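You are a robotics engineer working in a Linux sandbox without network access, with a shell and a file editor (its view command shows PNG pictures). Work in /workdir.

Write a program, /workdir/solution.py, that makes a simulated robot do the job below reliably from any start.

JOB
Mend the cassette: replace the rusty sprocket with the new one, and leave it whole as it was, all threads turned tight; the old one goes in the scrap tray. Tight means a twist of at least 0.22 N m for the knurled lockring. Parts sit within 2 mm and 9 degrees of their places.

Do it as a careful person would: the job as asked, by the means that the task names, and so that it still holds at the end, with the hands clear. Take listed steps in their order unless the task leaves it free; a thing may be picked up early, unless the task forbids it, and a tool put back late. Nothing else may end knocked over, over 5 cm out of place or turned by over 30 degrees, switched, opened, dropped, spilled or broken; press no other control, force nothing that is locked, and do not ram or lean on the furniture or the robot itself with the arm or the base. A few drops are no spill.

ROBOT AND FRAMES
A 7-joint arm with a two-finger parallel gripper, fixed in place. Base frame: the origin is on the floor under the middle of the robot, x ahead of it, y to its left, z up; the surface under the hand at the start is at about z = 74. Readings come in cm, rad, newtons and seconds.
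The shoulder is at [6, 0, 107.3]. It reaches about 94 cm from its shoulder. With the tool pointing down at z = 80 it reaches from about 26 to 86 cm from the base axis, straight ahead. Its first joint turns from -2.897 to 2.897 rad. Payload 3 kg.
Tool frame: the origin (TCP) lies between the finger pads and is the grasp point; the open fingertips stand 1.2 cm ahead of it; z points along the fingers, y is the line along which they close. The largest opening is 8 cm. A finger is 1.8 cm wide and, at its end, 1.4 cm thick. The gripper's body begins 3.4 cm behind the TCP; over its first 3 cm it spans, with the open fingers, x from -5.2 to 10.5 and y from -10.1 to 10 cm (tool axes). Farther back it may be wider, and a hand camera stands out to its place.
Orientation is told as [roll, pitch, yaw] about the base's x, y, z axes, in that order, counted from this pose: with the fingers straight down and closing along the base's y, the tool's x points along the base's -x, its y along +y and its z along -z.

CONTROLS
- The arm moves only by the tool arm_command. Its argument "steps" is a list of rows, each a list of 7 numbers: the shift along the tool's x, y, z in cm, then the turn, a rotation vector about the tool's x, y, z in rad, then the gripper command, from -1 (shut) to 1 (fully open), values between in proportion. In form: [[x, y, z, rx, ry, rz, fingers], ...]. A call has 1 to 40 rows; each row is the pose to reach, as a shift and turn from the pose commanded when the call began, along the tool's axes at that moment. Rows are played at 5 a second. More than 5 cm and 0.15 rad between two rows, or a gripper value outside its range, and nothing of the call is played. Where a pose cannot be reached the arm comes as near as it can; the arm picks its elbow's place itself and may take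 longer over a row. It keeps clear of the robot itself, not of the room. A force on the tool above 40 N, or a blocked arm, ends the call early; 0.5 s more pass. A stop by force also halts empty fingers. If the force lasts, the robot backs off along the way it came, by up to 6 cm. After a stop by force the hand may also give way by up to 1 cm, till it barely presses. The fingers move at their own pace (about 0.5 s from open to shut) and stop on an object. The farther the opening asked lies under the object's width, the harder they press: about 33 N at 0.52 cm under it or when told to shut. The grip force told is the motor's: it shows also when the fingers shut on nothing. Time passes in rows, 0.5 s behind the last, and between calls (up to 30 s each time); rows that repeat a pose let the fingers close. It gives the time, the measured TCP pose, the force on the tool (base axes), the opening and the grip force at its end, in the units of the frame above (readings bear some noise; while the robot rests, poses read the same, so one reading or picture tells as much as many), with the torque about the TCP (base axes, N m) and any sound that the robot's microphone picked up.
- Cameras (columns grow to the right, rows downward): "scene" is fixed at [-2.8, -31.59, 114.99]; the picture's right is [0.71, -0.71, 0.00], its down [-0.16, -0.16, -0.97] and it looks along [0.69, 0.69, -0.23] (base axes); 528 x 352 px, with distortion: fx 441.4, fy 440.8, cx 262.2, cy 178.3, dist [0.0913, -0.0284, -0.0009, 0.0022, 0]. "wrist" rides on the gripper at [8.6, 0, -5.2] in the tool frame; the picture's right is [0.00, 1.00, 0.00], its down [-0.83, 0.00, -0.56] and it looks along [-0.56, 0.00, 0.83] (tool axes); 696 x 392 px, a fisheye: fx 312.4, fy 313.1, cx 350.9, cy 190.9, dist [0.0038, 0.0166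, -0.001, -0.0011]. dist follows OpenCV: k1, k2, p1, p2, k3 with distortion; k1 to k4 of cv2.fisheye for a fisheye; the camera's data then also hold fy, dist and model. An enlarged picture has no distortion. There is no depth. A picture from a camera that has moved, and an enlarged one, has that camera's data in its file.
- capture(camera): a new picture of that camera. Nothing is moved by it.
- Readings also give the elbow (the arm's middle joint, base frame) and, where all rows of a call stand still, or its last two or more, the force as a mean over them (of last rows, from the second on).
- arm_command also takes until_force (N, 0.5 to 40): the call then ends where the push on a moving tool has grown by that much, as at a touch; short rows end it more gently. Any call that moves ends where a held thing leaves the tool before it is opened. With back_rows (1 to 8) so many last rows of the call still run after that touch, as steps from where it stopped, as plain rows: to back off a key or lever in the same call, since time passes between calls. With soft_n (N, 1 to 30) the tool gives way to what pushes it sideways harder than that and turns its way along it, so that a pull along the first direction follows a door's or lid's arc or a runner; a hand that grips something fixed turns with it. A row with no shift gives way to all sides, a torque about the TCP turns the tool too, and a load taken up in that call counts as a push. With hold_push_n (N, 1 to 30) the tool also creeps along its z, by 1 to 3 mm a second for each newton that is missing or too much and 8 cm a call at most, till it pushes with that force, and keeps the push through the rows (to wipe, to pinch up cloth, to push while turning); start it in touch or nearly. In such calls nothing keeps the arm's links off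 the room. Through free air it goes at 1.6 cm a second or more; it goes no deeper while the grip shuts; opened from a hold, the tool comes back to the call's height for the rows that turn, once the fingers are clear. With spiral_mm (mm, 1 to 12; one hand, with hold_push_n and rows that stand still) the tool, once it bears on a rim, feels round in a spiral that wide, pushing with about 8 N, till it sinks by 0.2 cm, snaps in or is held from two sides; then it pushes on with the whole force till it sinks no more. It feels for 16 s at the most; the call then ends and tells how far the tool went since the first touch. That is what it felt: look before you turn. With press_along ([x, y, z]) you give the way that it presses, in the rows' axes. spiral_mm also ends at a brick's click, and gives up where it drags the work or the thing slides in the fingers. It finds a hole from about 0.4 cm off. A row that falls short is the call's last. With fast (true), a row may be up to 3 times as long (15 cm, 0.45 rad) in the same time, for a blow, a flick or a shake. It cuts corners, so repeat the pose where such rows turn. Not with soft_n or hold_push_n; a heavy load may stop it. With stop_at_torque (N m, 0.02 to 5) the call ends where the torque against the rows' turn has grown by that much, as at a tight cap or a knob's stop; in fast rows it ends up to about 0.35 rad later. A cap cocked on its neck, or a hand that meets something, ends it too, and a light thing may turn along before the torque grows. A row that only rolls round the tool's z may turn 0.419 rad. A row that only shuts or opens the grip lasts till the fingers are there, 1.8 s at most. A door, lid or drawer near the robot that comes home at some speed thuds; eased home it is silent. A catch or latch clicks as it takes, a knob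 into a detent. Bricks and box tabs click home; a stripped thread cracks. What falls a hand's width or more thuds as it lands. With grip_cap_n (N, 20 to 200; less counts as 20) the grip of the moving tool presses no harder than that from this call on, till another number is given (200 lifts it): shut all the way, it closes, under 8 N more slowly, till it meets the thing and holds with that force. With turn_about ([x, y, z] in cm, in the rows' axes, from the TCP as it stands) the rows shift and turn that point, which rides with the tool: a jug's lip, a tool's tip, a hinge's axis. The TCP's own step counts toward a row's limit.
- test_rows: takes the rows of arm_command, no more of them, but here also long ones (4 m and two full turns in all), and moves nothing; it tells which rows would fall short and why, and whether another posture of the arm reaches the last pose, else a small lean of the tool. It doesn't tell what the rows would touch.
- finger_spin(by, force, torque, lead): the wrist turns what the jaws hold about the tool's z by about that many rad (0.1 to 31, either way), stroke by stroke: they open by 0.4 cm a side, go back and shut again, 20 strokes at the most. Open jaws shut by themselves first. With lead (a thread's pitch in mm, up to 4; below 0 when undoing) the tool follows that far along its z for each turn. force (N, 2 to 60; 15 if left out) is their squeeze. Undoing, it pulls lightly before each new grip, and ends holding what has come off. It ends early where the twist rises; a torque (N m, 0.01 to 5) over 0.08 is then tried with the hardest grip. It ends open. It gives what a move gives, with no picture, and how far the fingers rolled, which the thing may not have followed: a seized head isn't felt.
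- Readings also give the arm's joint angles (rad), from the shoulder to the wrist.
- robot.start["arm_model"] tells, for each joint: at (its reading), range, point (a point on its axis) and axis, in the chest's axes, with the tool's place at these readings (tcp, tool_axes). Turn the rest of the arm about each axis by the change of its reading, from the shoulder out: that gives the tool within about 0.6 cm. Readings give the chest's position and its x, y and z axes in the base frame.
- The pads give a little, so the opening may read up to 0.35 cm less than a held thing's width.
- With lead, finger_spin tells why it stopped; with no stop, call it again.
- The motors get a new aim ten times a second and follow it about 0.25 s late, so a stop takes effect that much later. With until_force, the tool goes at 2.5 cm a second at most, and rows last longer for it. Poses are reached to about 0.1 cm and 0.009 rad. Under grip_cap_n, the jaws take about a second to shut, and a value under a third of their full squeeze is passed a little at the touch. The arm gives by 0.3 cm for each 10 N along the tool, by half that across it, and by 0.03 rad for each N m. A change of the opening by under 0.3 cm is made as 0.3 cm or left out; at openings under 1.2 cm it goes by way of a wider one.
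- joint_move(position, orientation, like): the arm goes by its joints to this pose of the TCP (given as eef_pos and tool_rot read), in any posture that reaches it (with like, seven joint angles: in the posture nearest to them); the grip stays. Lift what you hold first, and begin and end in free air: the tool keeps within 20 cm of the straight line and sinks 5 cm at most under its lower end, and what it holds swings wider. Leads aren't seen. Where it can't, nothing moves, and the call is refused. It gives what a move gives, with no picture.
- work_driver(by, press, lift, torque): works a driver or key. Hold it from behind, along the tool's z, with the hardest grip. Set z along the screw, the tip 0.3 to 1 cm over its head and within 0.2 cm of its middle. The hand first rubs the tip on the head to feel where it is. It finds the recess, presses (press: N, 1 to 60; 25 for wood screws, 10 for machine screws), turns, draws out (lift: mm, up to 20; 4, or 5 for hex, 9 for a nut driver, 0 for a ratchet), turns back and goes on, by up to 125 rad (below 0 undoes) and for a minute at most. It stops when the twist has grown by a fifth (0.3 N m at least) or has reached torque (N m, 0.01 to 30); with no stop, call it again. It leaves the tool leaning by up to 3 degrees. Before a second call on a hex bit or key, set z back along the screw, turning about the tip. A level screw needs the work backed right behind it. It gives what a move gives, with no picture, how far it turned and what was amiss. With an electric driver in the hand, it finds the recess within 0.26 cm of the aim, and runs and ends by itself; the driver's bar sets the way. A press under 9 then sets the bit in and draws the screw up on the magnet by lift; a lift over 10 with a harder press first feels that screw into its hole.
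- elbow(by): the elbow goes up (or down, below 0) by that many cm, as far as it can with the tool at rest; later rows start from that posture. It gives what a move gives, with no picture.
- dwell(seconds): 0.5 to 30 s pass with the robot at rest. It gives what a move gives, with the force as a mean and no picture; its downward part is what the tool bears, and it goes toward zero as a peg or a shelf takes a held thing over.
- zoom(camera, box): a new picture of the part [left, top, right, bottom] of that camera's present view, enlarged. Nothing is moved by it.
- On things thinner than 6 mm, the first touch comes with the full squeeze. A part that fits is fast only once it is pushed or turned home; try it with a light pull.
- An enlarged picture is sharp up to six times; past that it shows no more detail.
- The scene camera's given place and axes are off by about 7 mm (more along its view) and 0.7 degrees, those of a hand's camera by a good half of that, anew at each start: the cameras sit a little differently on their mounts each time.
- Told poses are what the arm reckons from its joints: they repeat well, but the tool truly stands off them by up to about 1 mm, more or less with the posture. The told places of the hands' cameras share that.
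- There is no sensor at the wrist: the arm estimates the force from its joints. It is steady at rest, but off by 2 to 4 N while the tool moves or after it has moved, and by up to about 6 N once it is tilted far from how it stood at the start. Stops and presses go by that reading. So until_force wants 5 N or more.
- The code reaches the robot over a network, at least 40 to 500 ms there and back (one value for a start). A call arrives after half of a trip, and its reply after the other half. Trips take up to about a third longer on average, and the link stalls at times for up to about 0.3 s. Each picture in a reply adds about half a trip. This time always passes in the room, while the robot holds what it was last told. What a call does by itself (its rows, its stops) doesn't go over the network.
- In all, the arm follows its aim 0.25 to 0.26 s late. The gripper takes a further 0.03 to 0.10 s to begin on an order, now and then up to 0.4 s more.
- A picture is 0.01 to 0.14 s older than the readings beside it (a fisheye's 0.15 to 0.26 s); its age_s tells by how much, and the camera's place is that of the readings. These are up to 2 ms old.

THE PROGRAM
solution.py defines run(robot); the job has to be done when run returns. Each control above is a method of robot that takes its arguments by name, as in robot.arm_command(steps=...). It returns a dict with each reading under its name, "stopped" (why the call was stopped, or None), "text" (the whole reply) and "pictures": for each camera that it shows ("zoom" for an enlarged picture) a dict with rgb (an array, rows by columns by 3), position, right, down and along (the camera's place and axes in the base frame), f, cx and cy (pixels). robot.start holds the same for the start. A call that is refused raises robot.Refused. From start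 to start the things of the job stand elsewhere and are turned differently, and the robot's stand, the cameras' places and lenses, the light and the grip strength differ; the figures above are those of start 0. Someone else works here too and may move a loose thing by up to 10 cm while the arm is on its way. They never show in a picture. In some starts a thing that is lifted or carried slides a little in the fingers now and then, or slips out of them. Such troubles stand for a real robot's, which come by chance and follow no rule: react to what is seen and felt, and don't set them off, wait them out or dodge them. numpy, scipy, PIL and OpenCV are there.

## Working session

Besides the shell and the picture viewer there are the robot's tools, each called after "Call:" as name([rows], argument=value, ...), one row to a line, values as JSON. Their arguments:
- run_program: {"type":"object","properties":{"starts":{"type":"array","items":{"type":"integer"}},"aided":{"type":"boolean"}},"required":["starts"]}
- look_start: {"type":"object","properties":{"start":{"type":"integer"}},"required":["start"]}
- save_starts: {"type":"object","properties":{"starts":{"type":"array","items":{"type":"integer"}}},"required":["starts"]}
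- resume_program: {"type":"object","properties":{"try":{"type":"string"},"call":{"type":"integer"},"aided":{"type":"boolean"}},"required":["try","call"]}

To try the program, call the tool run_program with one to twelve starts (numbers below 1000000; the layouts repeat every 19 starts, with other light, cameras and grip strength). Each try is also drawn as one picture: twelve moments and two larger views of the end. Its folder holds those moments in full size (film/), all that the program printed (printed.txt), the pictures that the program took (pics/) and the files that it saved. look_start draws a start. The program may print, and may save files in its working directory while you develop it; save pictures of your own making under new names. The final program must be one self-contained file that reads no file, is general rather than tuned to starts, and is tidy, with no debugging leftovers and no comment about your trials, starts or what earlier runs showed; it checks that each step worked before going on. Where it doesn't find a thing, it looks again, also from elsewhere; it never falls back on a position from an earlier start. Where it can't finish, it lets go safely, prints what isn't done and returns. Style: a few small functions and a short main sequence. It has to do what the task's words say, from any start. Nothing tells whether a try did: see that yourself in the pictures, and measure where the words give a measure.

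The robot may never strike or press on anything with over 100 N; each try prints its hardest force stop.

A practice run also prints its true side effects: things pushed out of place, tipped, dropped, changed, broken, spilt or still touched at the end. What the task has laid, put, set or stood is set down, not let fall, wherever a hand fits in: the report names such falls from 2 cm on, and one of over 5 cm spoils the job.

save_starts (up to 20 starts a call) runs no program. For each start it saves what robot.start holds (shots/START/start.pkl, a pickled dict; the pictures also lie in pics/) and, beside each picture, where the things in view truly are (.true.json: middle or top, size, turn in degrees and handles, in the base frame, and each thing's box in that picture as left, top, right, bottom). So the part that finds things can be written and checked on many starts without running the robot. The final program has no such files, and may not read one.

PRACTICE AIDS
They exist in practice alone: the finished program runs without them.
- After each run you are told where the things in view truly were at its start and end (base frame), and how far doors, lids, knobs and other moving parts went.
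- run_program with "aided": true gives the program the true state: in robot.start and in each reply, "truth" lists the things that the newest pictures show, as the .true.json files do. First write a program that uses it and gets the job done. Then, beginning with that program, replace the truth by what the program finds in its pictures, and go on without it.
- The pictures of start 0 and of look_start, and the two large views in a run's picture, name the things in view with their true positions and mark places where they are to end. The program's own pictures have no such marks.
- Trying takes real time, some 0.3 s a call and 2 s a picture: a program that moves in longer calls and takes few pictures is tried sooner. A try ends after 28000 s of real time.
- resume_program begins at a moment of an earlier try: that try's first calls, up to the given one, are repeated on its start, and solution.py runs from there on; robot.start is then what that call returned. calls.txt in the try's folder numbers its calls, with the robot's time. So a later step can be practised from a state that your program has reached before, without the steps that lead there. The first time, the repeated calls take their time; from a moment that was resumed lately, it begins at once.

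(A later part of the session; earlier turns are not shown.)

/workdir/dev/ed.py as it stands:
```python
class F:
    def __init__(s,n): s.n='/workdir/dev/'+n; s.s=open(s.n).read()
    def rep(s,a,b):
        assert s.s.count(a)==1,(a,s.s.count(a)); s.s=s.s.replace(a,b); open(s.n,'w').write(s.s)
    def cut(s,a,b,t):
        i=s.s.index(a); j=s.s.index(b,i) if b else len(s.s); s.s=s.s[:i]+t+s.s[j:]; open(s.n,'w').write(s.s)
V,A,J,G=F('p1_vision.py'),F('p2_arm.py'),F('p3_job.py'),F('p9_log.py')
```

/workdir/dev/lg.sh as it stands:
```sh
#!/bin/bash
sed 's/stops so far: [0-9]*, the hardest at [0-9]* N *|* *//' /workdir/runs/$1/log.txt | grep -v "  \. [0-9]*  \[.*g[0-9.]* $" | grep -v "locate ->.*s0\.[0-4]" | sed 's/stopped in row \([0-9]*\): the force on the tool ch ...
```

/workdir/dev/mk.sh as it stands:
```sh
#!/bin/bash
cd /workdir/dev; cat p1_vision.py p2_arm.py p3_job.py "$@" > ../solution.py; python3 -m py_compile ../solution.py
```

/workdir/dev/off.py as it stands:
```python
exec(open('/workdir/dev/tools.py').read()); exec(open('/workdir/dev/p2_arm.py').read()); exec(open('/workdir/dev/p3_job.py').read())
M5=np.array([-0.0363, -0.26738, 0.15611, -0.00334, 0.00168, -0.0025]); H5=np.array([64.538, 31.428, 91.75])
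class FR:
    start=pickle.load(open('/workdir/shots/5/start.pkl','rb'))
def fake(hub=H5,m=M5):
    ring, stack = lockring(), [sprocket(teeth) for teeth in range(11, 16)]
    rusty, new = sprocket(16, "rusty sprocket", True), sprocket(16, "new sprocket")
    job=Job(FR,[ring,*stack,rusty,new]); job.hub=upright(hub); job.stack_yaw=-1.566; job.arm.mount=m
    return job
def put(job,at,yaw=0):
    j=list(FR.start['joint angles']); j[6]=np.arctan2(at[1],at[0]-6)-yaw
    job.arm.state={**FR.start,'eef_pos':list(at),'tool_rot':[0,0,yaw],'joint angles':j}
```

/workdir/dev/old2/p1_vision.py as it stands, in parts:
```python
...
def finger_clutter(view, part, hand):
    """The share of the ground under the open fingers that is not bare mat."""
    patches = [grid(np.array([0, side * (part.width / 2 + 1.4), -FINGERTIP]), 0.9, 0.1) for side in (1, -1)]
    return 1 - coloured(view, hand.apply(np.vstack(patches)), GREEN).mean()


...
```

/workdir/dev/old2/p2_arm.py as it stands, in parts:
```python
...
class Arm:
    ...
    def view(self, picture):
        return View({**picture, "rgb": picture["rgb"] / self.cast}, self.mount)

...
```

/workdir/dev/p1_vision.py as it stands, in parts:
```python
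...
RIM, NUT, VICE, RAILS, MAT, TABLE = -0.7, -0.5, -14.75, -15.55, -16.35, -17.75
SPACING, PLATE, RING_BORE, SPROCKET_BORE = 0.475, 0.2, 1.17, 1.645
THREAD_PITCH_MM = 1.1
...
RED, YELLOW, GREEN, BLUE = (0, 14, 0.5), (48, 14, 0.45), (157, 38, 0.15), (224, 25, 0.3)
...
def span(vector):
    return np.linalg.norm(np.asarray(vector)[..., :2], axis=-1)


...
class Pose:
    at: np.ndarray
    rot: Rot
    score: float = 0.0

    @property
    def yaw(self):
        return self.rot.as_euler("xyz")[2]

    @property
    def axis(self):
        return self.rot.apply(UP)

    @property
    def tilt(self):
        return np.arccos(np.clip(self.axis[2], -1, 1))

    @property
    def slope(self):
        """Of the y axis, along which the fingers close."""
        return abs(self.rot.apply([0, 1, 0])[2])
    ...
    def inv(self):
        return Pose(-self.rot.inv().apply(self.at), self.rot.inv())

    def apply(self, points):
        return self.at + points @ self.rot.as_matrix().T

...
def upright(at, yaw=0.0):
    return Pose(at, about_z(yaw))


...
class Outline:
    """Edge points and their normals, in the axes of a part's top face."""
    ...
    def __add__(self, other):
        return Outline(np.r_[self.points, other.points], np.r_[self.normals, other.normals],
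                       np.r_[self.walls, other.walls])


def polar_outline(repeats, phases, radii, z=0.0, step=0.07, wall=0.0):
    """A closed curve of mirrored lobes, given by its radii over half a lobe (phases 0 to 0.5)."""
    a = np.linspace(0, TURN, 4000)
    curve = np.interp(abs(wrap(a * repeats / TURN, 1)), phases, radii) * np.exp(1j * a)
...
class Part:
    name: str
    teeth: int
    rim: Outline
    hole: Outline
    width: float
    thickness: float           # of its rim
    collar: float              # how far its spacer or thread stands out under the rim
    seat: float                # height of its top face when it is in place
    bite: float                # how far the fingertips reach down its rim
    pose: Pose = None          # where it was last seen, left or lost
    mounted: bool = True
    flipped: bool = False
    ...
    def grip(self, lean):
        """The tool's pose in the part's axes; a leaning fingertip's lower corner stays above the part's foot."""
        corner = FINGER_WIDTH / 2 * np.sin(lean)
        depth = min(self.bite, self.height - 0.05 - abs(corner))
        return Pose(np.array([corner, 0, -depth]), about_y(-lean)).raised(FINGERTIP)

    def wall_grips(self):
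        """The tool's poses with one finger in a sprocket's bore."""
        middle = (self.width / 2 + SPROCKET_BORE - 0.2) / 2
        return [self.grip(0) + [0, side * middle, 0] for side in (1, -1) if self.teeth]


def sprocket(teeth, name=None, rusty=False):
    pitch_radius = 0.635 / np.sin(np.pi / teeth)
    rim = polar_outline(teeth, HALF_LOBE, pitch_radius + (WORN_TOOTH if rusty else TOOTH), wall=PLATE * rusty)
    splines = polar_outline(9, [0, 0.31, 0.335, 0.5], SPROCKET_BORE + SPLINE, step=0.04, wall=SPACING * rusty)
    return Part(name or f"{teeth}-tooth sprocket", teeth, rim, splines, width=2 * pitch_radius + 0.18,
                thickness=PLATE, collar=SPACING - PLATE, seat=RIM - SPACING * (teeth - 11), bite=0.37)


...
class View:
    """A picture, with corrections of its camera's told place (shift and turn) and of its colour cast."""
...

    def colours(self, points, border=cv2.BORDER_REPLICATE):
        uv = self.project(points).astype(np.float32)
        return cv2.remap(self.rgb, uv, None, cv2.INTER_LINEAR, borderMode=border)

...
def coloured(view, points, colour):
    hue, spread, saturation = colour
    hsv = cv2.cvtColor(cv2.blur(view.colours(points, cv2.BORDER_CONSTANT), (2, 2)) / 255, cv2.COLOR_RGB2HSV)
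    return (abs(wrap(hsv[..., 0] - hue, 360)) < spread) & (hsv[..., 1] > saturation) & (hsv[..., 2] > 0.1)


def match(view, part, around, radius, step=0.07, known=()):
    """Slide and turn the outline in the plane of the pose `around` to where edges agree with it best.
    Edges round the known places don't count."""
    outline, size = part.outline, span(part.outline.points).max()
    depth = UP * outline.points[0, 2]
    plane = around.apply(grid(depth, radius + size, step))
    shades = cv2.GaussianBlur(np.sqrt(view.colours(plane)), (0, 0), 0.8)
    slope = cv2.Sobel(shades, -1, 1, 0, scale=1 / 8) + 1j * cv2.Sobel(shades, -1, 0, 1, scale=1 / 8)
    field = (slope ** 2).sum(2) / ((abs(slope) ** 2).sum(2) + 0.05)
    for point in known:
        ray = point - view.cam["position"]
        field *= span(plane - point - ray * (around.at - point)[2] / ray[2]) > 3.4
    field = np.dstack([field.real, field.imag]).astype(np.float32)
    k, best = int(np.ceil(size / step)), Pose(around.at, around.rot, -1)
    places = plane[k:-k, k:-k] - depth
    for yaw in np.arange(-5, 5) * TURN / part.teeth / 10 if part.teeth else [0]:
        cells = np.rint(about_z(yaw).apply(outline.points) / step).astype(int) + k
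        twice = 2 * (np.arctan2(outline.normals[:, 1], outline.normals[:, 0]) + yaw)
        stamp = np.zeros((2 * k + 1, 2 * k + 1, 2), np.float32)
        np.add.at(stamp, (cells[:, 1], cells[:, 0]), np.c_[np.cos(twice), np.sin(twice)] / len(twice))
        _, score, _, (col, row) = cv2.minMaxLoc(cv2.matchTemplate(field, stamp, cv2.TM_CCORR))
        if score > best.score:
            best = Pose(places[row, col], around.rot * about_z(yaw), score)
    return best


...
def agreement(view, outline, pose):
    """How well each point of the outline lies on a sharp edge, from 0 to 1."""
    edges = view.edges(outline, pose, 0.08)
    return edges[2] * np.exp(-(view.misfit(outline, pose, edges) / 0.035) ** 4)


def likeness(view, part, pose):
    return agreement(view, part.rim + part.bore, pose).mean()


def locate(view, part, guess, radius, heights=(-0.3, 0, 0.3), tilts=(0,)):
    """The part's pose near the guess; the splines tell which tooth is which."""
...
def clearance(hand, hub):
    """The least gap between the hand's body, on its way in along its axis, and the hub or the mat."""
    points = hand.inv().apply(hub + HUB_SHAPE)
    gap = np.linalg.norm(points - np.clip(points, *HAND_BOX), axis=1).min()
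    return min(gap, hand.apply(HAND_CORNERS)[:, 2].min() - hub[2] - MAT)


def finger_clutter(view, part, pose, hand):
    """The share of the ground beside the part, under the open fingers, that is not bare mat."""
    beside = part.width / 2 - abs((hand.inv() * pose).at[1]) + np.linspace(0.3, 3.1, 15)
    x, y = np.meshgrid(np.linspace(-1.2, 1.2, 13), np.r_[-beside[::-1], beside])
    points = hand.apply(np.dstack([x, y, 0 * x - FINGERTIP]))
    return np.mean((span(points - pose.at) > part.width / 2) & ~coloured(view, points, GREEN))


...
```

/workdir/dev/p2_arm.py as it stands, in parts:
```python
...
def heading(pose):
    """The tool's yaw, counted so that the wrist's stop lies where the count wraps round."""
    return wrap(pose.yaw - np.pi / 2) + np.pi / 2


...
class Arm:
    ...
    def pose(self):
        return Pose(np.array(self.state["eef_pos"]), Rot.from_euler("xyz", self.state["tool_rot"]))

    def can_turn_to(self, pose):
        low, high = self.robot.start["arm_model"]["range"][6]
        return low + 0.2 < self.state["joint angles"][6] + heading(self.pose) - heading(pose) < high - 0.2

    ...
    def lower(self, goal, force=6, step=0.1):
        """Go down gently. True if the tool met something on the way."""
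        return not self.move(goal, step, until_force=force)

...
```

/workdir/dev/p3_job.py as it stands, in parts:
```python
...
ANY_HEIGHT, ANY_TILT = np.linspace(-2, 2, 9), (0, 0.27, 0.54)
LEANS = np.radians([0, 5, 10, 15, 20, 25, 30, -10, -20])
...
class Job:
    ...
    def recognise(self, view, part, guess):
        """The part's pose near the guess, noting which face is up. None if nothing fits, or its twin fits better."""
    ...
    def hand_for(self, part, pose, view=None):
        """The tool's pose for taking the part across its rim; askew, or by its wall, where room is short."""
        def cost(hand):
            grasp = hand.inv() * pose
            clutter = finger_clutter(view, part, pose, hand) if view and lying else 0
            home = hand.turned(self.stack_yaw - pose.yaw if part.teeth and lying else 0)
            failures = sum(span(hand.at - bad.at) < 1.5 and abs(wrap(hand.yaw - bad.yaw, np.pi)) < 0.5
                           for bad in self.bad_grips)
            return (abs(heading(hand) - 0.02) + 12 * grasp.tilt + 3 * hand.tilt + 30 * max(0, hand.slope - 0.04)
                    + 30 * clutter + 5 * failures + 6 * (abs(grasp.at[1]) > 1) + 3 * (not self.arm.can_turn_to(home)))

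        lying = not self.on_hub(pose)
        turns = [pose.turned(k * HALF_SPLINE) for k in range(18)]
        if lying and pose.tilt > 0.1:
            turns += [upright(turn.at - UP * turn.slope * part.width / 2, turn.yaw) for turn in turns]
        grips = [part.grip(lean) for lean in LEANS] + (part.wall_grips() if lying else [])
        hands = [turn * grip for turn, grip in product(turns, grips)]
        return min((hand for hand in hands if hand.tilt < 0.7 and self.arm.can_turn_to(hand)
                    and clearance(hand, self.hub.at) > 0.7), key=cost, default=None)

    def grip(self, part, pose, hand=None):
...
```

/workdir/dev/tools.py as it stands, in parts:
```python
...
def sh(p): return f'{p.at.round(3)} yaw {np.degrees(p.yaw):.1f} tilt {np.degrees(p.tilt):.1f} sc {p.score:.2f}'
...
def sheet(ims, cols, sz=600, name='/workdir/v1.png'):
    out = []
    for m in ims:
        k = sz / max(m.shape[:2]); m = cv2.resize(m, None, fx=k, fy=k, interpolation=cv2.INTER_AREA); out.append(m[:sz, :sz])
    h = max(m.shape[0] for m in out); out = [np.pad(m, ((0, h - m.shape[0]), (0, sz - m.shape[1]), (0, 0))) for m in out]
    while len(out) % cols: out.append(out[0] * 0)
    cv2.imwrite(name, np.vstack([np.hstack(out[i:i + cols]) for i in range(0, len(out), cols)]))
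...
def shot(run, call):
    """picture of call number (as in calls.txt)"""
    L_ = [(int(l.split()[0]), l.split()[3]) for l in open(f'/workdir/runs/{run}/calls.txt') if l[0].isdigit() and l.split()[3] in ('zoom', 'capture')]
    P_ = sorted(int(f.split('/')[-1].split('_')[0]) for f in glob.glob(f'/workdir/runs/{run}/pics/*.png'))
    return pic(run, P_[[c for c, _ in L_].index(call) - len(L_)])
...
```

```bash
cd /workdir/dev; awk '$1>=124 && $1<=218' ../runs/029_start5/log.txt | grep -E "uf|until|hold_push|grip |recognise|!!|#|g[1-9][0-9]\.|set_down" | sed 's/stops so far: [0-9]*, the hardest at [0-9]* N *|* *//; s/stopped in row \([0-9]*\): the force on the tool changed by as much as was asked/TOUCH\1/; s/-tooth sprocket/T/; s/until_force/uf/; s/  */ /g' | cut -c1-150
```

```text
 124 566.1 # eleven tooth sprocket ([54.6, 28.4, 75.6], -87.0, 180)
 136 615.0 . 26 {'uf': 12} [53.99, 28.37, 84.01] [-0.004, -0.004, 0.228] F[0.5, -0.6, -1.1] Tz0.27 op0.79 g0.0 
 137 615.0 recognise -> <[54.6, 28.33, 75.57] y-86.9 t0.2 s0.63>
 140 632.9 . 28 {'uf': 12} [54.02, 28.4, 83.23] [0.0, -0.081, -0.115] F[-1.1, -0.9, -1.5] Tz0.31 op0.79 g0.1 
 141 632.9 recognise -> <[54.55, 28.33, 75.58] y-86.9 t0.1 s0.63>
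 141 632.9 grip 11T <[54.55, 28.33, 75.58] y-86.9 t0.1 s0.63>
 142 644.4 . 13 {'uf': 12} [54.48, 28.34, 78.19] [-0.005, -0.089, -0.122] F[-0.3, -0.2, -0.9] Tz0.34 op5.58 g0.1 
 143 648.4 . 18 {'uf': 5} [54.51, 28.33, 76.93] [0.007, -0.087, -0.126] F[0.9, -1.6, -0.1] Tz0.05 op5.58 g0.1 TOUCH16
 143 648.4 !! Retry in grip: the fingers met something beside the 11T
 148 661.4 . 28 {'uf': 12} [54.1, 27.91, 83.17] [-0.002, -0.086, 0.572] F[0.1, -1.5, -2.5] Tz0.27 op5.58 g0.1 
 149 661.4 # twelve tooth sprocket ([51.7, 32.5, 75.6], -101.0, 0)
 149 661.4 recognise -> <[54.57, 28.32, 75.59] y-87.0 t0.1 s0.61>
 150 671.4 . 3 {'uf': 12} [54.05, 28.04, 83.15] [-0.001, -0.086, 0.582] F[0.2, -0.5, -0.9] Tz0.08 op5.58 g0.0 
 151 671.4 recognise -> <[54.58, 28.35, 75.6] y-86.8 t0.1 s0.62>
 151 671.4 grip 11T <[54.58, 28.35, 75.6] y-86.8 t0.1 s0.62>
 152 683.4 . 12 {'uf': 12} [54.51, 28.29, 78.26] [-0.001, -0.086, 0.582] F[0.3, -1.1, -1.1] Tz0.33 op5.58 g0.0 
 153 687.3 . 19 {'uf': 5} [54.54, 28.26, 77.15] [0.002, -0.085, 0.573] F[0.4, -1.7, -0.4] Tz0.27 op5.58 g0.1 TOUCH16
 153 687.3 !! Retry in grip: the fingers met something beside the 11T
 158 700.0 . 28 {'uf': 12} [53.96, 28.47, 83.18] [0.0, -0.087, -0.117] F[0.8, -1.3, -1.7] Tz0.24 op5.58 g0.1 
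 159 700.0 recognise -> <[54.56, 28.34, 75.62] y-86.9 t0.1 s0.63>
 160 710.2 . 3 {'uf': 12} [54.05, 28.38, 83.31] [0.0, -0.087, -0.117] F[0.3, -1.6, -1.4] Tz0.14 op5.58 g0.0 
 161 710.2 recognise -> <[54.58, 28.34, 75.6] y-87.0 t0.1 s0.63>
 161 710.2 grip 11T <[54.58, 28.34, 75.6] y-87.0 t0.1 s0.63>
 162 722.3 . 13 {'uf': 12} [54.38, 28.38, 78.17] [0.003, -0.082, -0.124] F[0.3, -1.6, -1.5] Tz0.11 op5.58 g0.0 
 163 726.3 . 18 {'uf': 5} [54.6, 28.32, 76.85] [0.003, -0.082, -0.126] F[1.0, -0.3, 0.2] Tz0.14 op5.58 g0.3 TOUCH16
 164 727.6 . 2 [54.51, 28.33, 76.88] [0.005, -0.082, -0.126] F[1.3, -1.7, 1.0] Tz0.25 op3.78 g45.0 
 166 730.9 !! Retry in grip: the fingers missed the 11T
 171 743.8 . 28 {'uf': 12} [54.17, 27.99, 83.14] [0.005, -0.084, 0.576] F[-0.1, -1.3, -1.3] Tz0.27 op4.5 g0.1 
 172 743.8 recognise -> <[54.5, 28.32, 75.6] y-88.0 t0.1 s0.61>
 175 761.9 . 28 {'uf': 12} [54.11, 30.25, 83.18] [0.0, 0.0, 0.209] F[-0.1, -0.3, -1.5] Tz0.16 op4.5 g0.0 
 176 761.9 recognise -> <[54.49, 28.33, 75.59] y-88.0 t0.2 s0.64>
 176 761.9 grip 11T <[54.49, 28.33, 75.59] y-88.0 t0.2 s0.64>
 179 780.9 . 38 {'uf': 12} [54.91, 26.54, 78.13] [0.0, 0.0, 0.208] F[0.8, -1.8, -0.5] Tz0.25 op1.8 g0.1 
 180 785.4 . 18 {'uf': 5} [54.92, 26.43, 76.64] [0.007, 0.005, 0.208] F[-0.2, -0.9, -0.4] Tz0.26 op1.8 g0.1 TOUCH18
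 181 786.7 . 2 [54.93, 26.43, 76.64] [0.007, 0.005, 0.208] F[0.4, -1.0, -0.8] Tz0.27 op0.68 g44.8 
 181 786.7 grip -> <[54.88, 26.48, 76.64] y12.0 t0.2 s0.00>
 182 788.9 . 7 [54.98, 26.39, 95.79] [0.007, 0.005, 0.208] F[-1.2, -1.0, -1.6] Tz0.13 op0.68 g45.0 
 183 792.2 . 12 [34.61, 31.46, 95.65] [-0.002, 0.001, 1.571] F[1.1, -0.8, -1.1] Tz0.3 op0.68 g44.8 
 184 792.2 # eleven tooth sprocket ([32.7, 31.2, 94.7], -6.0, 179)
 184 792.2 set_down 11T <[36.21, 37.86, 74.0] y90.0 t0.0 s0.00>
 185 793.9 . 3 [38.11, 37.94, 95.77] [-0.002, 0.003, 1.571] F[0.2, -0.5, -1.4] Tz0.24 op0.68 g45.0 
 186 802.8 . 40 {'uf': 12} [38.03, 37.85, 76.19] [-0.002, 0.001, 1.571] F[-0.1, -1.5, -0.2] Tz0.3 op0.68 g45.2 
 187 805.9 . 18 {'uf': 5} [38.04, 37.83, 75.24] [0.005, -0.004, 1.571] F[0.3, -2.1, -1.6] Tz0.32 op0.68 g45.2 TOUCH12
 192 821.5 . 31 {'uf': 12} [36.14, 37.86, 81.68] [-0.003, 0.003, -0.517] F[1.0, -0.3, -0.2] Tz0.15 op1.37 g0.0 
 193 821.5 # eleven tooth sprocket ([36.1, 37.7, 74.2], -5.0, 180)
 196 833.2 recognise -> <[36.05, 37.66, 74.18] y-5.1 t2.9 s0.57>
 196 833.2 grip 11T <[36.05, 37.66, 74.18] y-5.1 t2.9 s0.57>
 198 852.2 . 40 {'uf': 12} [34.99, 39.2, 76.58] [0.044, 0.026, 0.608] F[0.6, -1.2, -0.1] Tz0.19 op1.76 g0.0 
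 199 854.2 . 5 {'uf': 8} [34.99, 39.12, 75.34] [0.044, 0.026, 0.608] F[-0.6, -1.1, -0.2] Tz0.06 op1.76 g0.2 TOUCH5
 199 854.2 !! Retry in grip: the fingers met something beside the 11T
 204 868.2 . 31 {'uf': 12} [36.38, 37.59, 81.5] [-0.007, 0.054, -0.438] F[0.7, -1.0, -1.2] Tz0.31 op1.76 g0.2 
 205 868.2 recognise -> <[36.06, 37.63, 74.2] y-5.2 t0.1 s0.58>
 208 885.5 . 31 {'uf': 12} [36.11, 37.67, 81.76] [0.0, 0.0, -0.443] F[0.6, -0.6, -1.9] Tz0.19 op1.76 g0.0 
 212 896.9 recognise -> <[36.06, 37.62, 74.14] y-5.1 t1.3 s0.57>
 212 896.9 grip 11T <[36.06, 37.62, 74.14] y-5.1 t1.3 s0.57>
 214 915.5 . 40 {'uf': 12} [37.19, 36.04, 76.52] [0.021, 0.005, 0.611] F[0.0, -1.7, 0.2] Tz0.23 op1.76 g0.1 
 215 917.6 . 6 {'uf': 8} [37.13, 36.08, 75.28] [0.021, 0.005, 0.611] F[-1.5, -2.7, 3.9] Tz0.22 op1.76 g0.1 TOUCH6
 215 917.6 !! Retry in grip: the fingers met something beside the 11T
```

```bash
cd /workdir/dev; cat > t10.py <<'E'
exec(open('tools.py').read())
R='029_start5'
ims=[shot(R,88+n)['rgb'][...,::-1] for n in (65,141,193,196,205,212)]
sheet(ims,3,520)
E
python3 t10.py
```

```text
(no output)
```

View /workdir/v1.png

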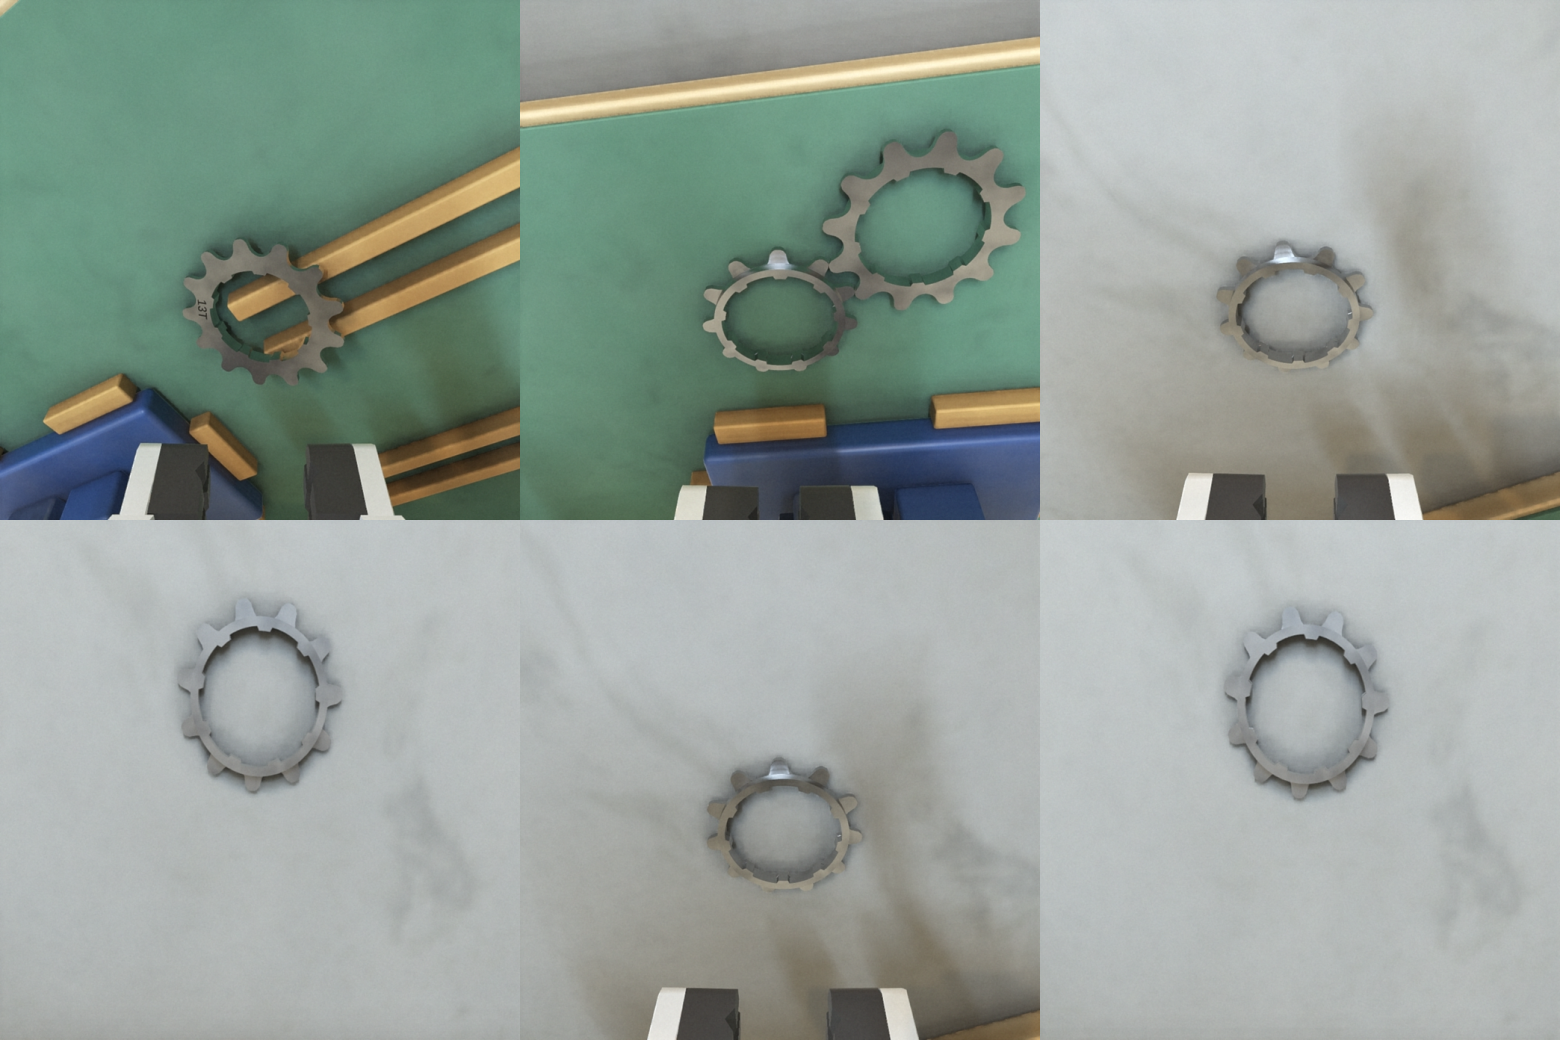

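```bash
cd /workdir/dev; cat > e1.py <<'E'
from ed import *
V.rep('''                       np.r_[self.walls, other.walls])
''','''                       np.r_[self.walls, other.walls])

    def beyond(self, radius):
        kept = span(self.points) > radius
        return Outline(self.points[kept], self.normals[kept], self.walls[kept])
''')
V.rep('''    rim: Outline
''','''    edge: Outline
''')
V.rep('''    @property
    def bore(self):
''','''    @property
    def rim(self):
        """A collar that points up hides the roots of the teeth."""
        return self.edge.beyond(COLLAR_RADIUS + 0.2) if self.flipped and self.teeth else self.edge

    @property
    def bore(self):
''')
V.rep("SPACING, PLATE, RING_BORE, SPROCKET_BORE = 0.475, 0.2, 1.17, 1.645","SPACING, PLATE, RING_BORE, SPROCKET_BORE, COLLAR_RADIUS = 0.475, 0.2, 1.17, 1.645, 1.93")
E
python3 e1.py; cat > t10.py <<'E'
exec(open('off.py').read())
job=fake(); R='029_start5'; part=job.parts[1]
for CR in (0,1.8,1.93):
  COLLAR_RADIUS=CR
  for n in (137,141,151,176,193,196,205,209,212):
    v=View(shot(R,88+n),M5,job.arm.cast); g=upright(np.array([54.6,28.3,75.9] if n<190 else [36.2,37.8,74.2]))
    o=[]
    for f in (False,True):
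        p=replace(part,flipped=f); pose=locate(v,p,g,3,ANY_HEIGHT,(0,)); o.append(f'z{pose.at[2]:.2f} t{np.degrees(pose.tilt):.0f} s{pose.score:.2f} l{likeness(v,p,pose):.2f} b{agreement(v,p.bore,pose).mean():.2f}')
    print(CR,n,*o,sep=' | ')
E
python3 t10.py
```

```text
0 | 137 | z75.55 t0 s0.62 l0.49 b0.31 | z75.57 t0 s0.62 l0.79 b0.88
0 | 141 | z75.55 t0 s0.62 l0.50 b0.32 | z75.58 t0 s0.62 l0.79 b0.90
0 | 151 | z75.60 t0 s0.60 l0.48 b0.31 | z75.60 t0 s0.60 l0.78 b0.88
0 | 176 | z75.57 t0 s0.62 l0.49 b0.31 | z75.59 t0 s0.62 l0.80 b0.89
0 | 193 | z74.28 t1 s0.48 l0.44 b0.36 | z74.20 t0 s0.48 l0.71 b0.88
0 | 196 | z74.18 t3 s0.57 l0.73 b0.85 | z73.98 t2 s0.57 l0.71 b0.81
0 | 205 | z74.15 t0 s0.58 l0.48 b0.35 | z74.20 t0 s0.58 l0.74 b0.86
0 | 209 | z74.17 t0 s0.51 l0.45 b0.33 | z74.21 t0 s0.51 l0.73 b0.86
0 | 212 | z74.13 t3 s0.57 l0.73 b0.84 | z74.01 t1 s0.57 l0.71 b0.82
1.8 | 137 | z75.55 t0 s0.62 l0.49 b0.31 | z75.57 t0 s0.82 l0.88 b0.88
1.8 | 141 | z75.55 t0 s0.62 l0.50 b0.32 | z75.57 t0 s0.78 l0.88 b0.90
1.8 | 151 | z75.60 t0 s0.60 l0.48 b0.31 | z75.60 t0 s0.79 l0.87 b0.89
1.8 | 176 | z75.57 t0 s0.62 l0.49 b0.31 | z75.59 t0 s0.77 l0.88 b0.89
1.8 | 193 | z74.28 t1 s0.48 l0.44 b0.36 | z74.19 t0 s0.59 l0.78 b0.87
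1.8 | 196 | z74.18 t3 s0.57 l0.73 b0.85 | z73.98 t2 s0.75 l0.81 b0.81
1.8 | 205 | z74.15 t0 s0.58 l0.48 b0.35 | z74.20 t0 s0.66 l0.81 b0.86
1.8 | 209 | z74.17 t0 s0.51 l0.45 b0.33 | z74.21 t0 s0.62 l0.79 b0.86
1.8 | 212 | z74.13 t3 s0.57 l0.73 b0.84 | z74.00 t1 s0.76 l0.81 b0.83
1.93 | 137 | z75.55 t0 s0.62 l0.49 b0.31 | z75.57 t0 s0.93 l0.90 b0.88
1.93 | 141 | z75.55 t0 s0.62 l0.50 b0.32 | z75.58 t0 s0.87 l0.90 b0.90
1.93 | 151 | z75.60 t0 s0.60 l0.48 b0.31 | z75.60 t0 s0.86 l0.89 b0.89
1.93 | 176 | z75.57 t0 s0.62 l0.49 b0.31 | z75.59 t0 s0.88 l0.90 b0.89
1.93 | 193 | z74.28 t1 s0.48 l0.44 b0.36 | z74.19 t0 s0.63 l0.81 b0.88
1.93 | 196 | z74.18 t3 s0.57 l0.73 b0.85 | z73.98 t2 s0.66 l0.80 b0.81
1.93 | 205 | z74.15 t0 s0.58 l0.48 b0.35 | z74.20 t0 s0.72 l0.83 b0.86
1.93 | 209 | z74.17 t0 s0.51 l0.45 b0.33 | z74.21 t0 s0.63 l0.81 b0.86
1.93 | 212 | z74.13 t3 s0.57 l0.73 b0.84 | z74.00 t1 s0.69 l0.80 b0.83
```

```bash
cd /workdir/dev; cat > e1.py <<'E'
from ed import *
V.rep('''    """The share of the ground beside the part, under the open fingers, that is not bare mat."""''','''    """The share of the ground under the open fingers that is not bare mat."""''')
V.rep('''    return np.mean((span(points - pose.at) > part.width / 2) & ~coloured(view, points, GREEN))
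''','''    radii = span(points - pose.at)
    return np.mean(~coloured(view, points, GREEN)[(radii > part.width / 2) | (radii < RING_BORE)])
''')
J.rep('''        if lying and pose.tilt > 0.1:
''','''        hands = [turn * grip for turn, grip in product(turns, part.wall_grips()) if lying]
        if lying and pose.tilt > 0.1:
''')
J.rep('''        grips = [part.grip(lean) for lean in LEANS] + (part.wall_grips() if lying else [])
        hands = [turn * grip for turn, grip in product(turns, grips)]
''','''        hands += [turn * part.grip(lean) for turn, lean in product(turns, LEANS)]
''')
J.rep('''            return (abs(heading(hand) - 0.02) + 12 * grasp.tilt + 3 * hand.tilt + 30 * max(0, hand.slope - 0.04)
                    + 30 * clutter + 5 * failures + 6 * (abs(grasp.at[1]) > 1) + 3 * (not self.arm.can_turn_to(home)))
''','''            return (abs(heading(hand) - 0.02) + 3 * hand.tilt + 3 * (not self.arm.can_turn_to(home))
                    + 12 * grasp.tilt + 6 * (abs(grasp.at[1]) > 1) + 30 * max(0, hand.slope - 0.04)
                    + 18 * np.sqrt(clutter) + 5 * failures)
''')
E
python3 e1.py; cat > t10.py <<'E'
exec(open('off.py').read())
for R,n,i,g in (('029_start5',65,3,[58.8,43.7,76]),('028_start5',64,3,[59.5,43.4,76]),('029_start5',141,1,[54.6,28.3,75.9]),('029_start5',205,1,[36.2,37.8,74.2]),('028_start5',790,1,[58.3,27.8,76.6]),('028_start5',790,0,[57.2,31.9,76.6])):
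  job=fake(); v=View(shot(R,88+n),M5,job.arm.cast); part=job.parts[i]
  pose=job.recognise(v,part,upright(np.array(g))); put(job,g); print(R,n,sh(pose),part.flipped)
  for i in range(4):
    t=time.time(); h=job.hand_for(part,pose,v); gr=h.inv()*pose; print(f'   head {heading(h):.2f} tilt {h.tilt:.2f} slope {h.slope:.2f} rel {gr.tilt:.2f} off {gr.at[1]:.1f} clut {finger_clutter(v,part,pose,h):.2f} {time.time()-t:.1f}s'); job.bad_grips.append(h)
E
python3 t10.py
```

```text
029_start5 65 [58.751 43.703 76.479] yaw -31.0 tilt 18.2 sc 0.84 False
   head -0.87 tilt 0.32 slope 0.31 rel 0.00 off 0.0 clut 0.00 0.0s
   head -0.87 tilt 0.32 slope 0.31 rel 0.00 off 0.0 clut 0.00 0.0s
   head -0.20 tilt 0.26 slope 0.00 rel 0.28 off 0.0 clut 0.35 0.0s
   head 4.01 tilt 0.44 slope 0.00 rel 0.75 off 0.0 clut 0.12 0.0s
028_start5 64 [59.556 43.696 76.383] yaw -71.2 tilt 16.5 sc 0.92 False
   head -0.54 tilt 0.00 slope 0.00 rel 0.29 off 0.0 clut 0.17 0.0s
   head -0.54 tilt 0.00 slope 0.00 rel 0.29 off 0.0 clut 0.17 0.0s
   head 1.90 tilt 0.35 slope 0.00 rel 0.63 off 0.0 clut 0.14 0.0s
   head 3.96 tilt 0.44 slope 0.00 rel 0.67 off -0.0 clut 0.06 0.0s
029_start5 141 [54.553 28.327 75.577] yaw -86.9 tilt 0.2 sc 0.87 True
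   head -0.47 tilt 0.35 slope 0.00 rel 0.35 off 0.0 clut 0.00 0.0s
   head 0.58 tilt 0.09 slope 0.00 rel 0.09 off -0.0 clut 0.11 0.0s
   head -0.47 tilt 0.35 slope 0.00 rel 0.35 off 0.0 clut 0.00 0.0s
   head 0.58 tilt 0.09 slope 0.00 rel 0.09 off -0.0 clut 0.11 0.0s
029_start5 205 [36.059 37.632 74.197] yaw -5.2 tilt 0.1 sc 0.72 True
   head 0.61 tilt 0.00 slope 0.00 rel 0.00 off -0.0 clut 1.00 0.1s
   head -0.79 tilt 0.00 slope 0.00 rel 0.00 off 0.0 clut 1.00 0.1s
   head 1.31 tilt 0.00 slope 0.00 rel 0.00 off 0.0 clut 1.00 0.1s
   head 3.05 tilt 0.00 slope 0.00 rel 0.00 off 0.0 clut 1.00 0.1s
028_start5 790 [58.376 27.526 76.609] yaw -150.4 tilt 22.7 sc 0.91 False
   head 0.15 tilt 0.40 slope 0.05 rel 0.00 off 0.0 clut 0.56 0.0s
   head 0.15 tilt 0.40 slope 0.05 rel 0.00 off 1.9 clut 0.39 0.0s
   head 0.15 tilt 0.40 slope 0.05 rel 0.00 off 0.0 clut 0.56 0.0s
   head 0.87 tilt 0.35 slope 0.00 rel 0.31 off 0.0 clut 0.67 0.0s
028_start5 790 [57.201 31.882 76.121] yaw 0.0 tilt 0.2 sc 0.70 True
   head 0.00 tilt 0.35 slope 0.00 rel 0.35 off 0.0 clut 0.38 0.0s
   head 0.00 tilt 0.35 slope 0.00 rel 0.35 off 0.0 clut 0.38 0.0s
   head 0.00 tilt 0.35 slope 0.00 rel 0.35 off 0.0 clut 0.38 0.0s
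   head 0.00 tilt 0.35 slope 0.00 rel 0.35 off 0.0 clut 0.38 0.0s
```

```bash
cd /workdir/dev; cat > e1.py <<'E'
from ed import *
V.rep('''    def colours(self, points''','''    def onto(self, plane, points):
        """Where the lines of sight through the points meet the plane of this pose."""
        rays = points - self.cam["position"]
        return points + rays * ((plane.at - points) @ plane.axis / (rays @ plane.axis))[..., None]

    def colours(self, points''')
V.rep('''        ray = point - view.cam["position"]
        field *= span(plane - point - ray * (around.at - point)[2] / ray[2]) > 3.4
''','''        field *= span(plane - view.onto(around, point)) > 3.4
''')
V.rep("    radii = span(points - pose.at)\n","    radii = span(pose.inv().apply(view.onto(pose, points)))\n")
V.rep("(radii > part.width / 2) |","(radii > part.width / 2 + 0.15) |")
J.rep("30 * max(0, hand.slope - 0.04)","50 * max(0, hand.slope - 0.05)")
J.rep("5 * failures","8 * failures")
E
python3 e1.py; python3 t10.py
```

```text
029_start5 65 [58.751 43.703 76.479] yaw -31.0 tilt 18.2 sc 0.84 False
   head 1.93 tilt 0.35 slope 0.00 rel 0.56 off 0.0 clut 0.03 0.0s
   head -0.54 tilt 0.00 slope 0.00 rel 0.32 off 0.0 clut 0.32 0.0s
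   head 4.01 tilt 0.44 slope 0.00 rel 0.75 off 0.0 clut 0.10 0.0s
   head 1.93 tilt 0.35 slope 0.00 rel 0.56 off 0.0 clut 0.03 0.0s
028_start5 64 [59.556 43.696 76.383] yaw -71.2 tilt 16.5 sc 0.92 False
   head -0.54 tilt 0.00 slope 0.00 rel 0.29 off 0.0 clut 0.16 0.0s
   head 1.90 tilt 0.35 slope 0.00 rel 0.63 off 0.0 clut 0.14 0.0s
   head 3.96 tilt 0.44 slope 0.00 rel 0.67 off -0.0 clut 0.06 0.0s
   head -0.54 tilt 0.00 slope 0.00 rel 0.29 off 0.0 clut 0.16 0.0s
029_start5 141 [54.553 28.327 75.577] yaw -86.9 tilt 0.2 sc 0.87 True
   head -0.47 tilt 0.35 slope 0.00 rel 0.35 off 0.0 clut 0.00 0.0s
   head 0.58 tilt 0.09 slope 0.00 rel 0.09 off -0.0 clut 0.11 0.0s
   head -0.47 tilt 0.35 slope 0.00 rel 0.35 off 0.0 clut 0.00 0.0s
   head 0.58 tilt 0.09 slope 0.00 rel 0.09 off -0.0 clut 0.11 0.0s
029_start5 205 [36.059 37.632 74.197] yaw -5.2 tilt 0.1 sc 0.72 True
   head 0.61 tilt 0.00 slope 0.00 rel 0.00 off -0.0 clut 1.00 0.1s
   head -0.79 tilt 0.00 slope 0.00 rel 0.00 off 0.0 clut 1.00 0.1s
   head 1.31 tilt 0.00 slope 0.00 rel 0.00 off 0.0 clut 1.00 0.1s
   head 3.05 tilt 0.00 slope 0.00 rel 0.00 off 0.0 clut 1.00 0.1s
028_start5 790 [58.376 27.526 76.609] yaw -150.4 tilt 22.7 sc 0.91 False
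   head 0.15 tilt 0.40 slope 0.05 rel 0.00 off 0.0 clut 0.57 0.0s
   head 0.87 tilt 0.35 slope 0.00 rel 0.31 off 0.0 clut 0.51 0.0s
   head 0.15 tilt 0.40 slope 0.05 rel 0.00 off 1.9 clut 0.45 0.0s
   head 0.15 tilt 0.40 slope 0.05 rel 0.00 off 0.0 clut 0.57 0.0s
028_start5 790 [57.201 31.882 76.121] yaw 0.0 tilt 0.2 sc 0.70 True
   head 0.00 tilt 0.35 slope 0.00 rel 0.35 off 0.0 clut 0.38 0.0s
   head 0.00 tilt 0.35 slope 0.00 rel 0.35 off 0.0 clut 0.38 0.0s
   head 0.00 tilt 0.35 slope 0.00 rel 0.35 off 0.0 clut 0.38 0.0s
   head 0.00 tilt 0.35 slope 0.00 rel 0.35 off 0.0 clut 0.38 0.0s
```

```bash
cd /workdir/dev; cat > e1.py <<'E'
from ed import *
J.rep('''        return min((hand for hand in hands if hand.tilt < 0.7 and self.arm.can_turn_to(hand)
                    and clearance(hand, self.hub.at) > 0.7), key=cost, default=None)
''','''        return min((hand for hand in hands if hand.tilt < 0.7 and (hand.inv() * pose).tilt < 0.55
                    and self.arm.can_turn_to(hand) and clearance(hand, self.hub.at) > 0.7), key=cost, default=None)
''')
E
python3 e1.py; python3 t10.py | head -10; ./mk.sh p9_log.py
```

```text
029_start5 65 [58.751 43.703 76.479] yaw -31.0 tilt 18.2 sc 0.84 False
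   head 2.27 tilt 0.35 slope 0.00 rel 0.49 off 0.0 clut 0.11 0.1s
   head -0.20 tilt 0.26 slope 0.00 rel 0.28 off 0.0 clut 0.35 0.1s
   head 2.27 tilt 0.35 slope 0.00 rel 0.49 off 0.0 clut 0.11 0.1s
   head -0.20 tilt 0.26 slope 0.00 rel 0.28 off 0.0 clut 0.35 0.1s
028_start5 64 [59.556 43.696 76.383] yaw -71.2 tilt 16.5 sc 0.92 False
   head -0.54 tilt 0.00 slope 0.00 rel 0.29 off 0.0 clut 0.16 0.0s
   head -0.54 tilt 0.00 slope 0.00 rel 0.29 off 0.0 clut 0.16 0.0s
   head -0.54 tilt 0.00 slope 0.00 rel 0.29 off 0.0 clut 0.16 0.0s
   head -0.54 tilt 0.00 slope 0.00 rel 0.29 off 0.0 clut 0.16 0.0s
```

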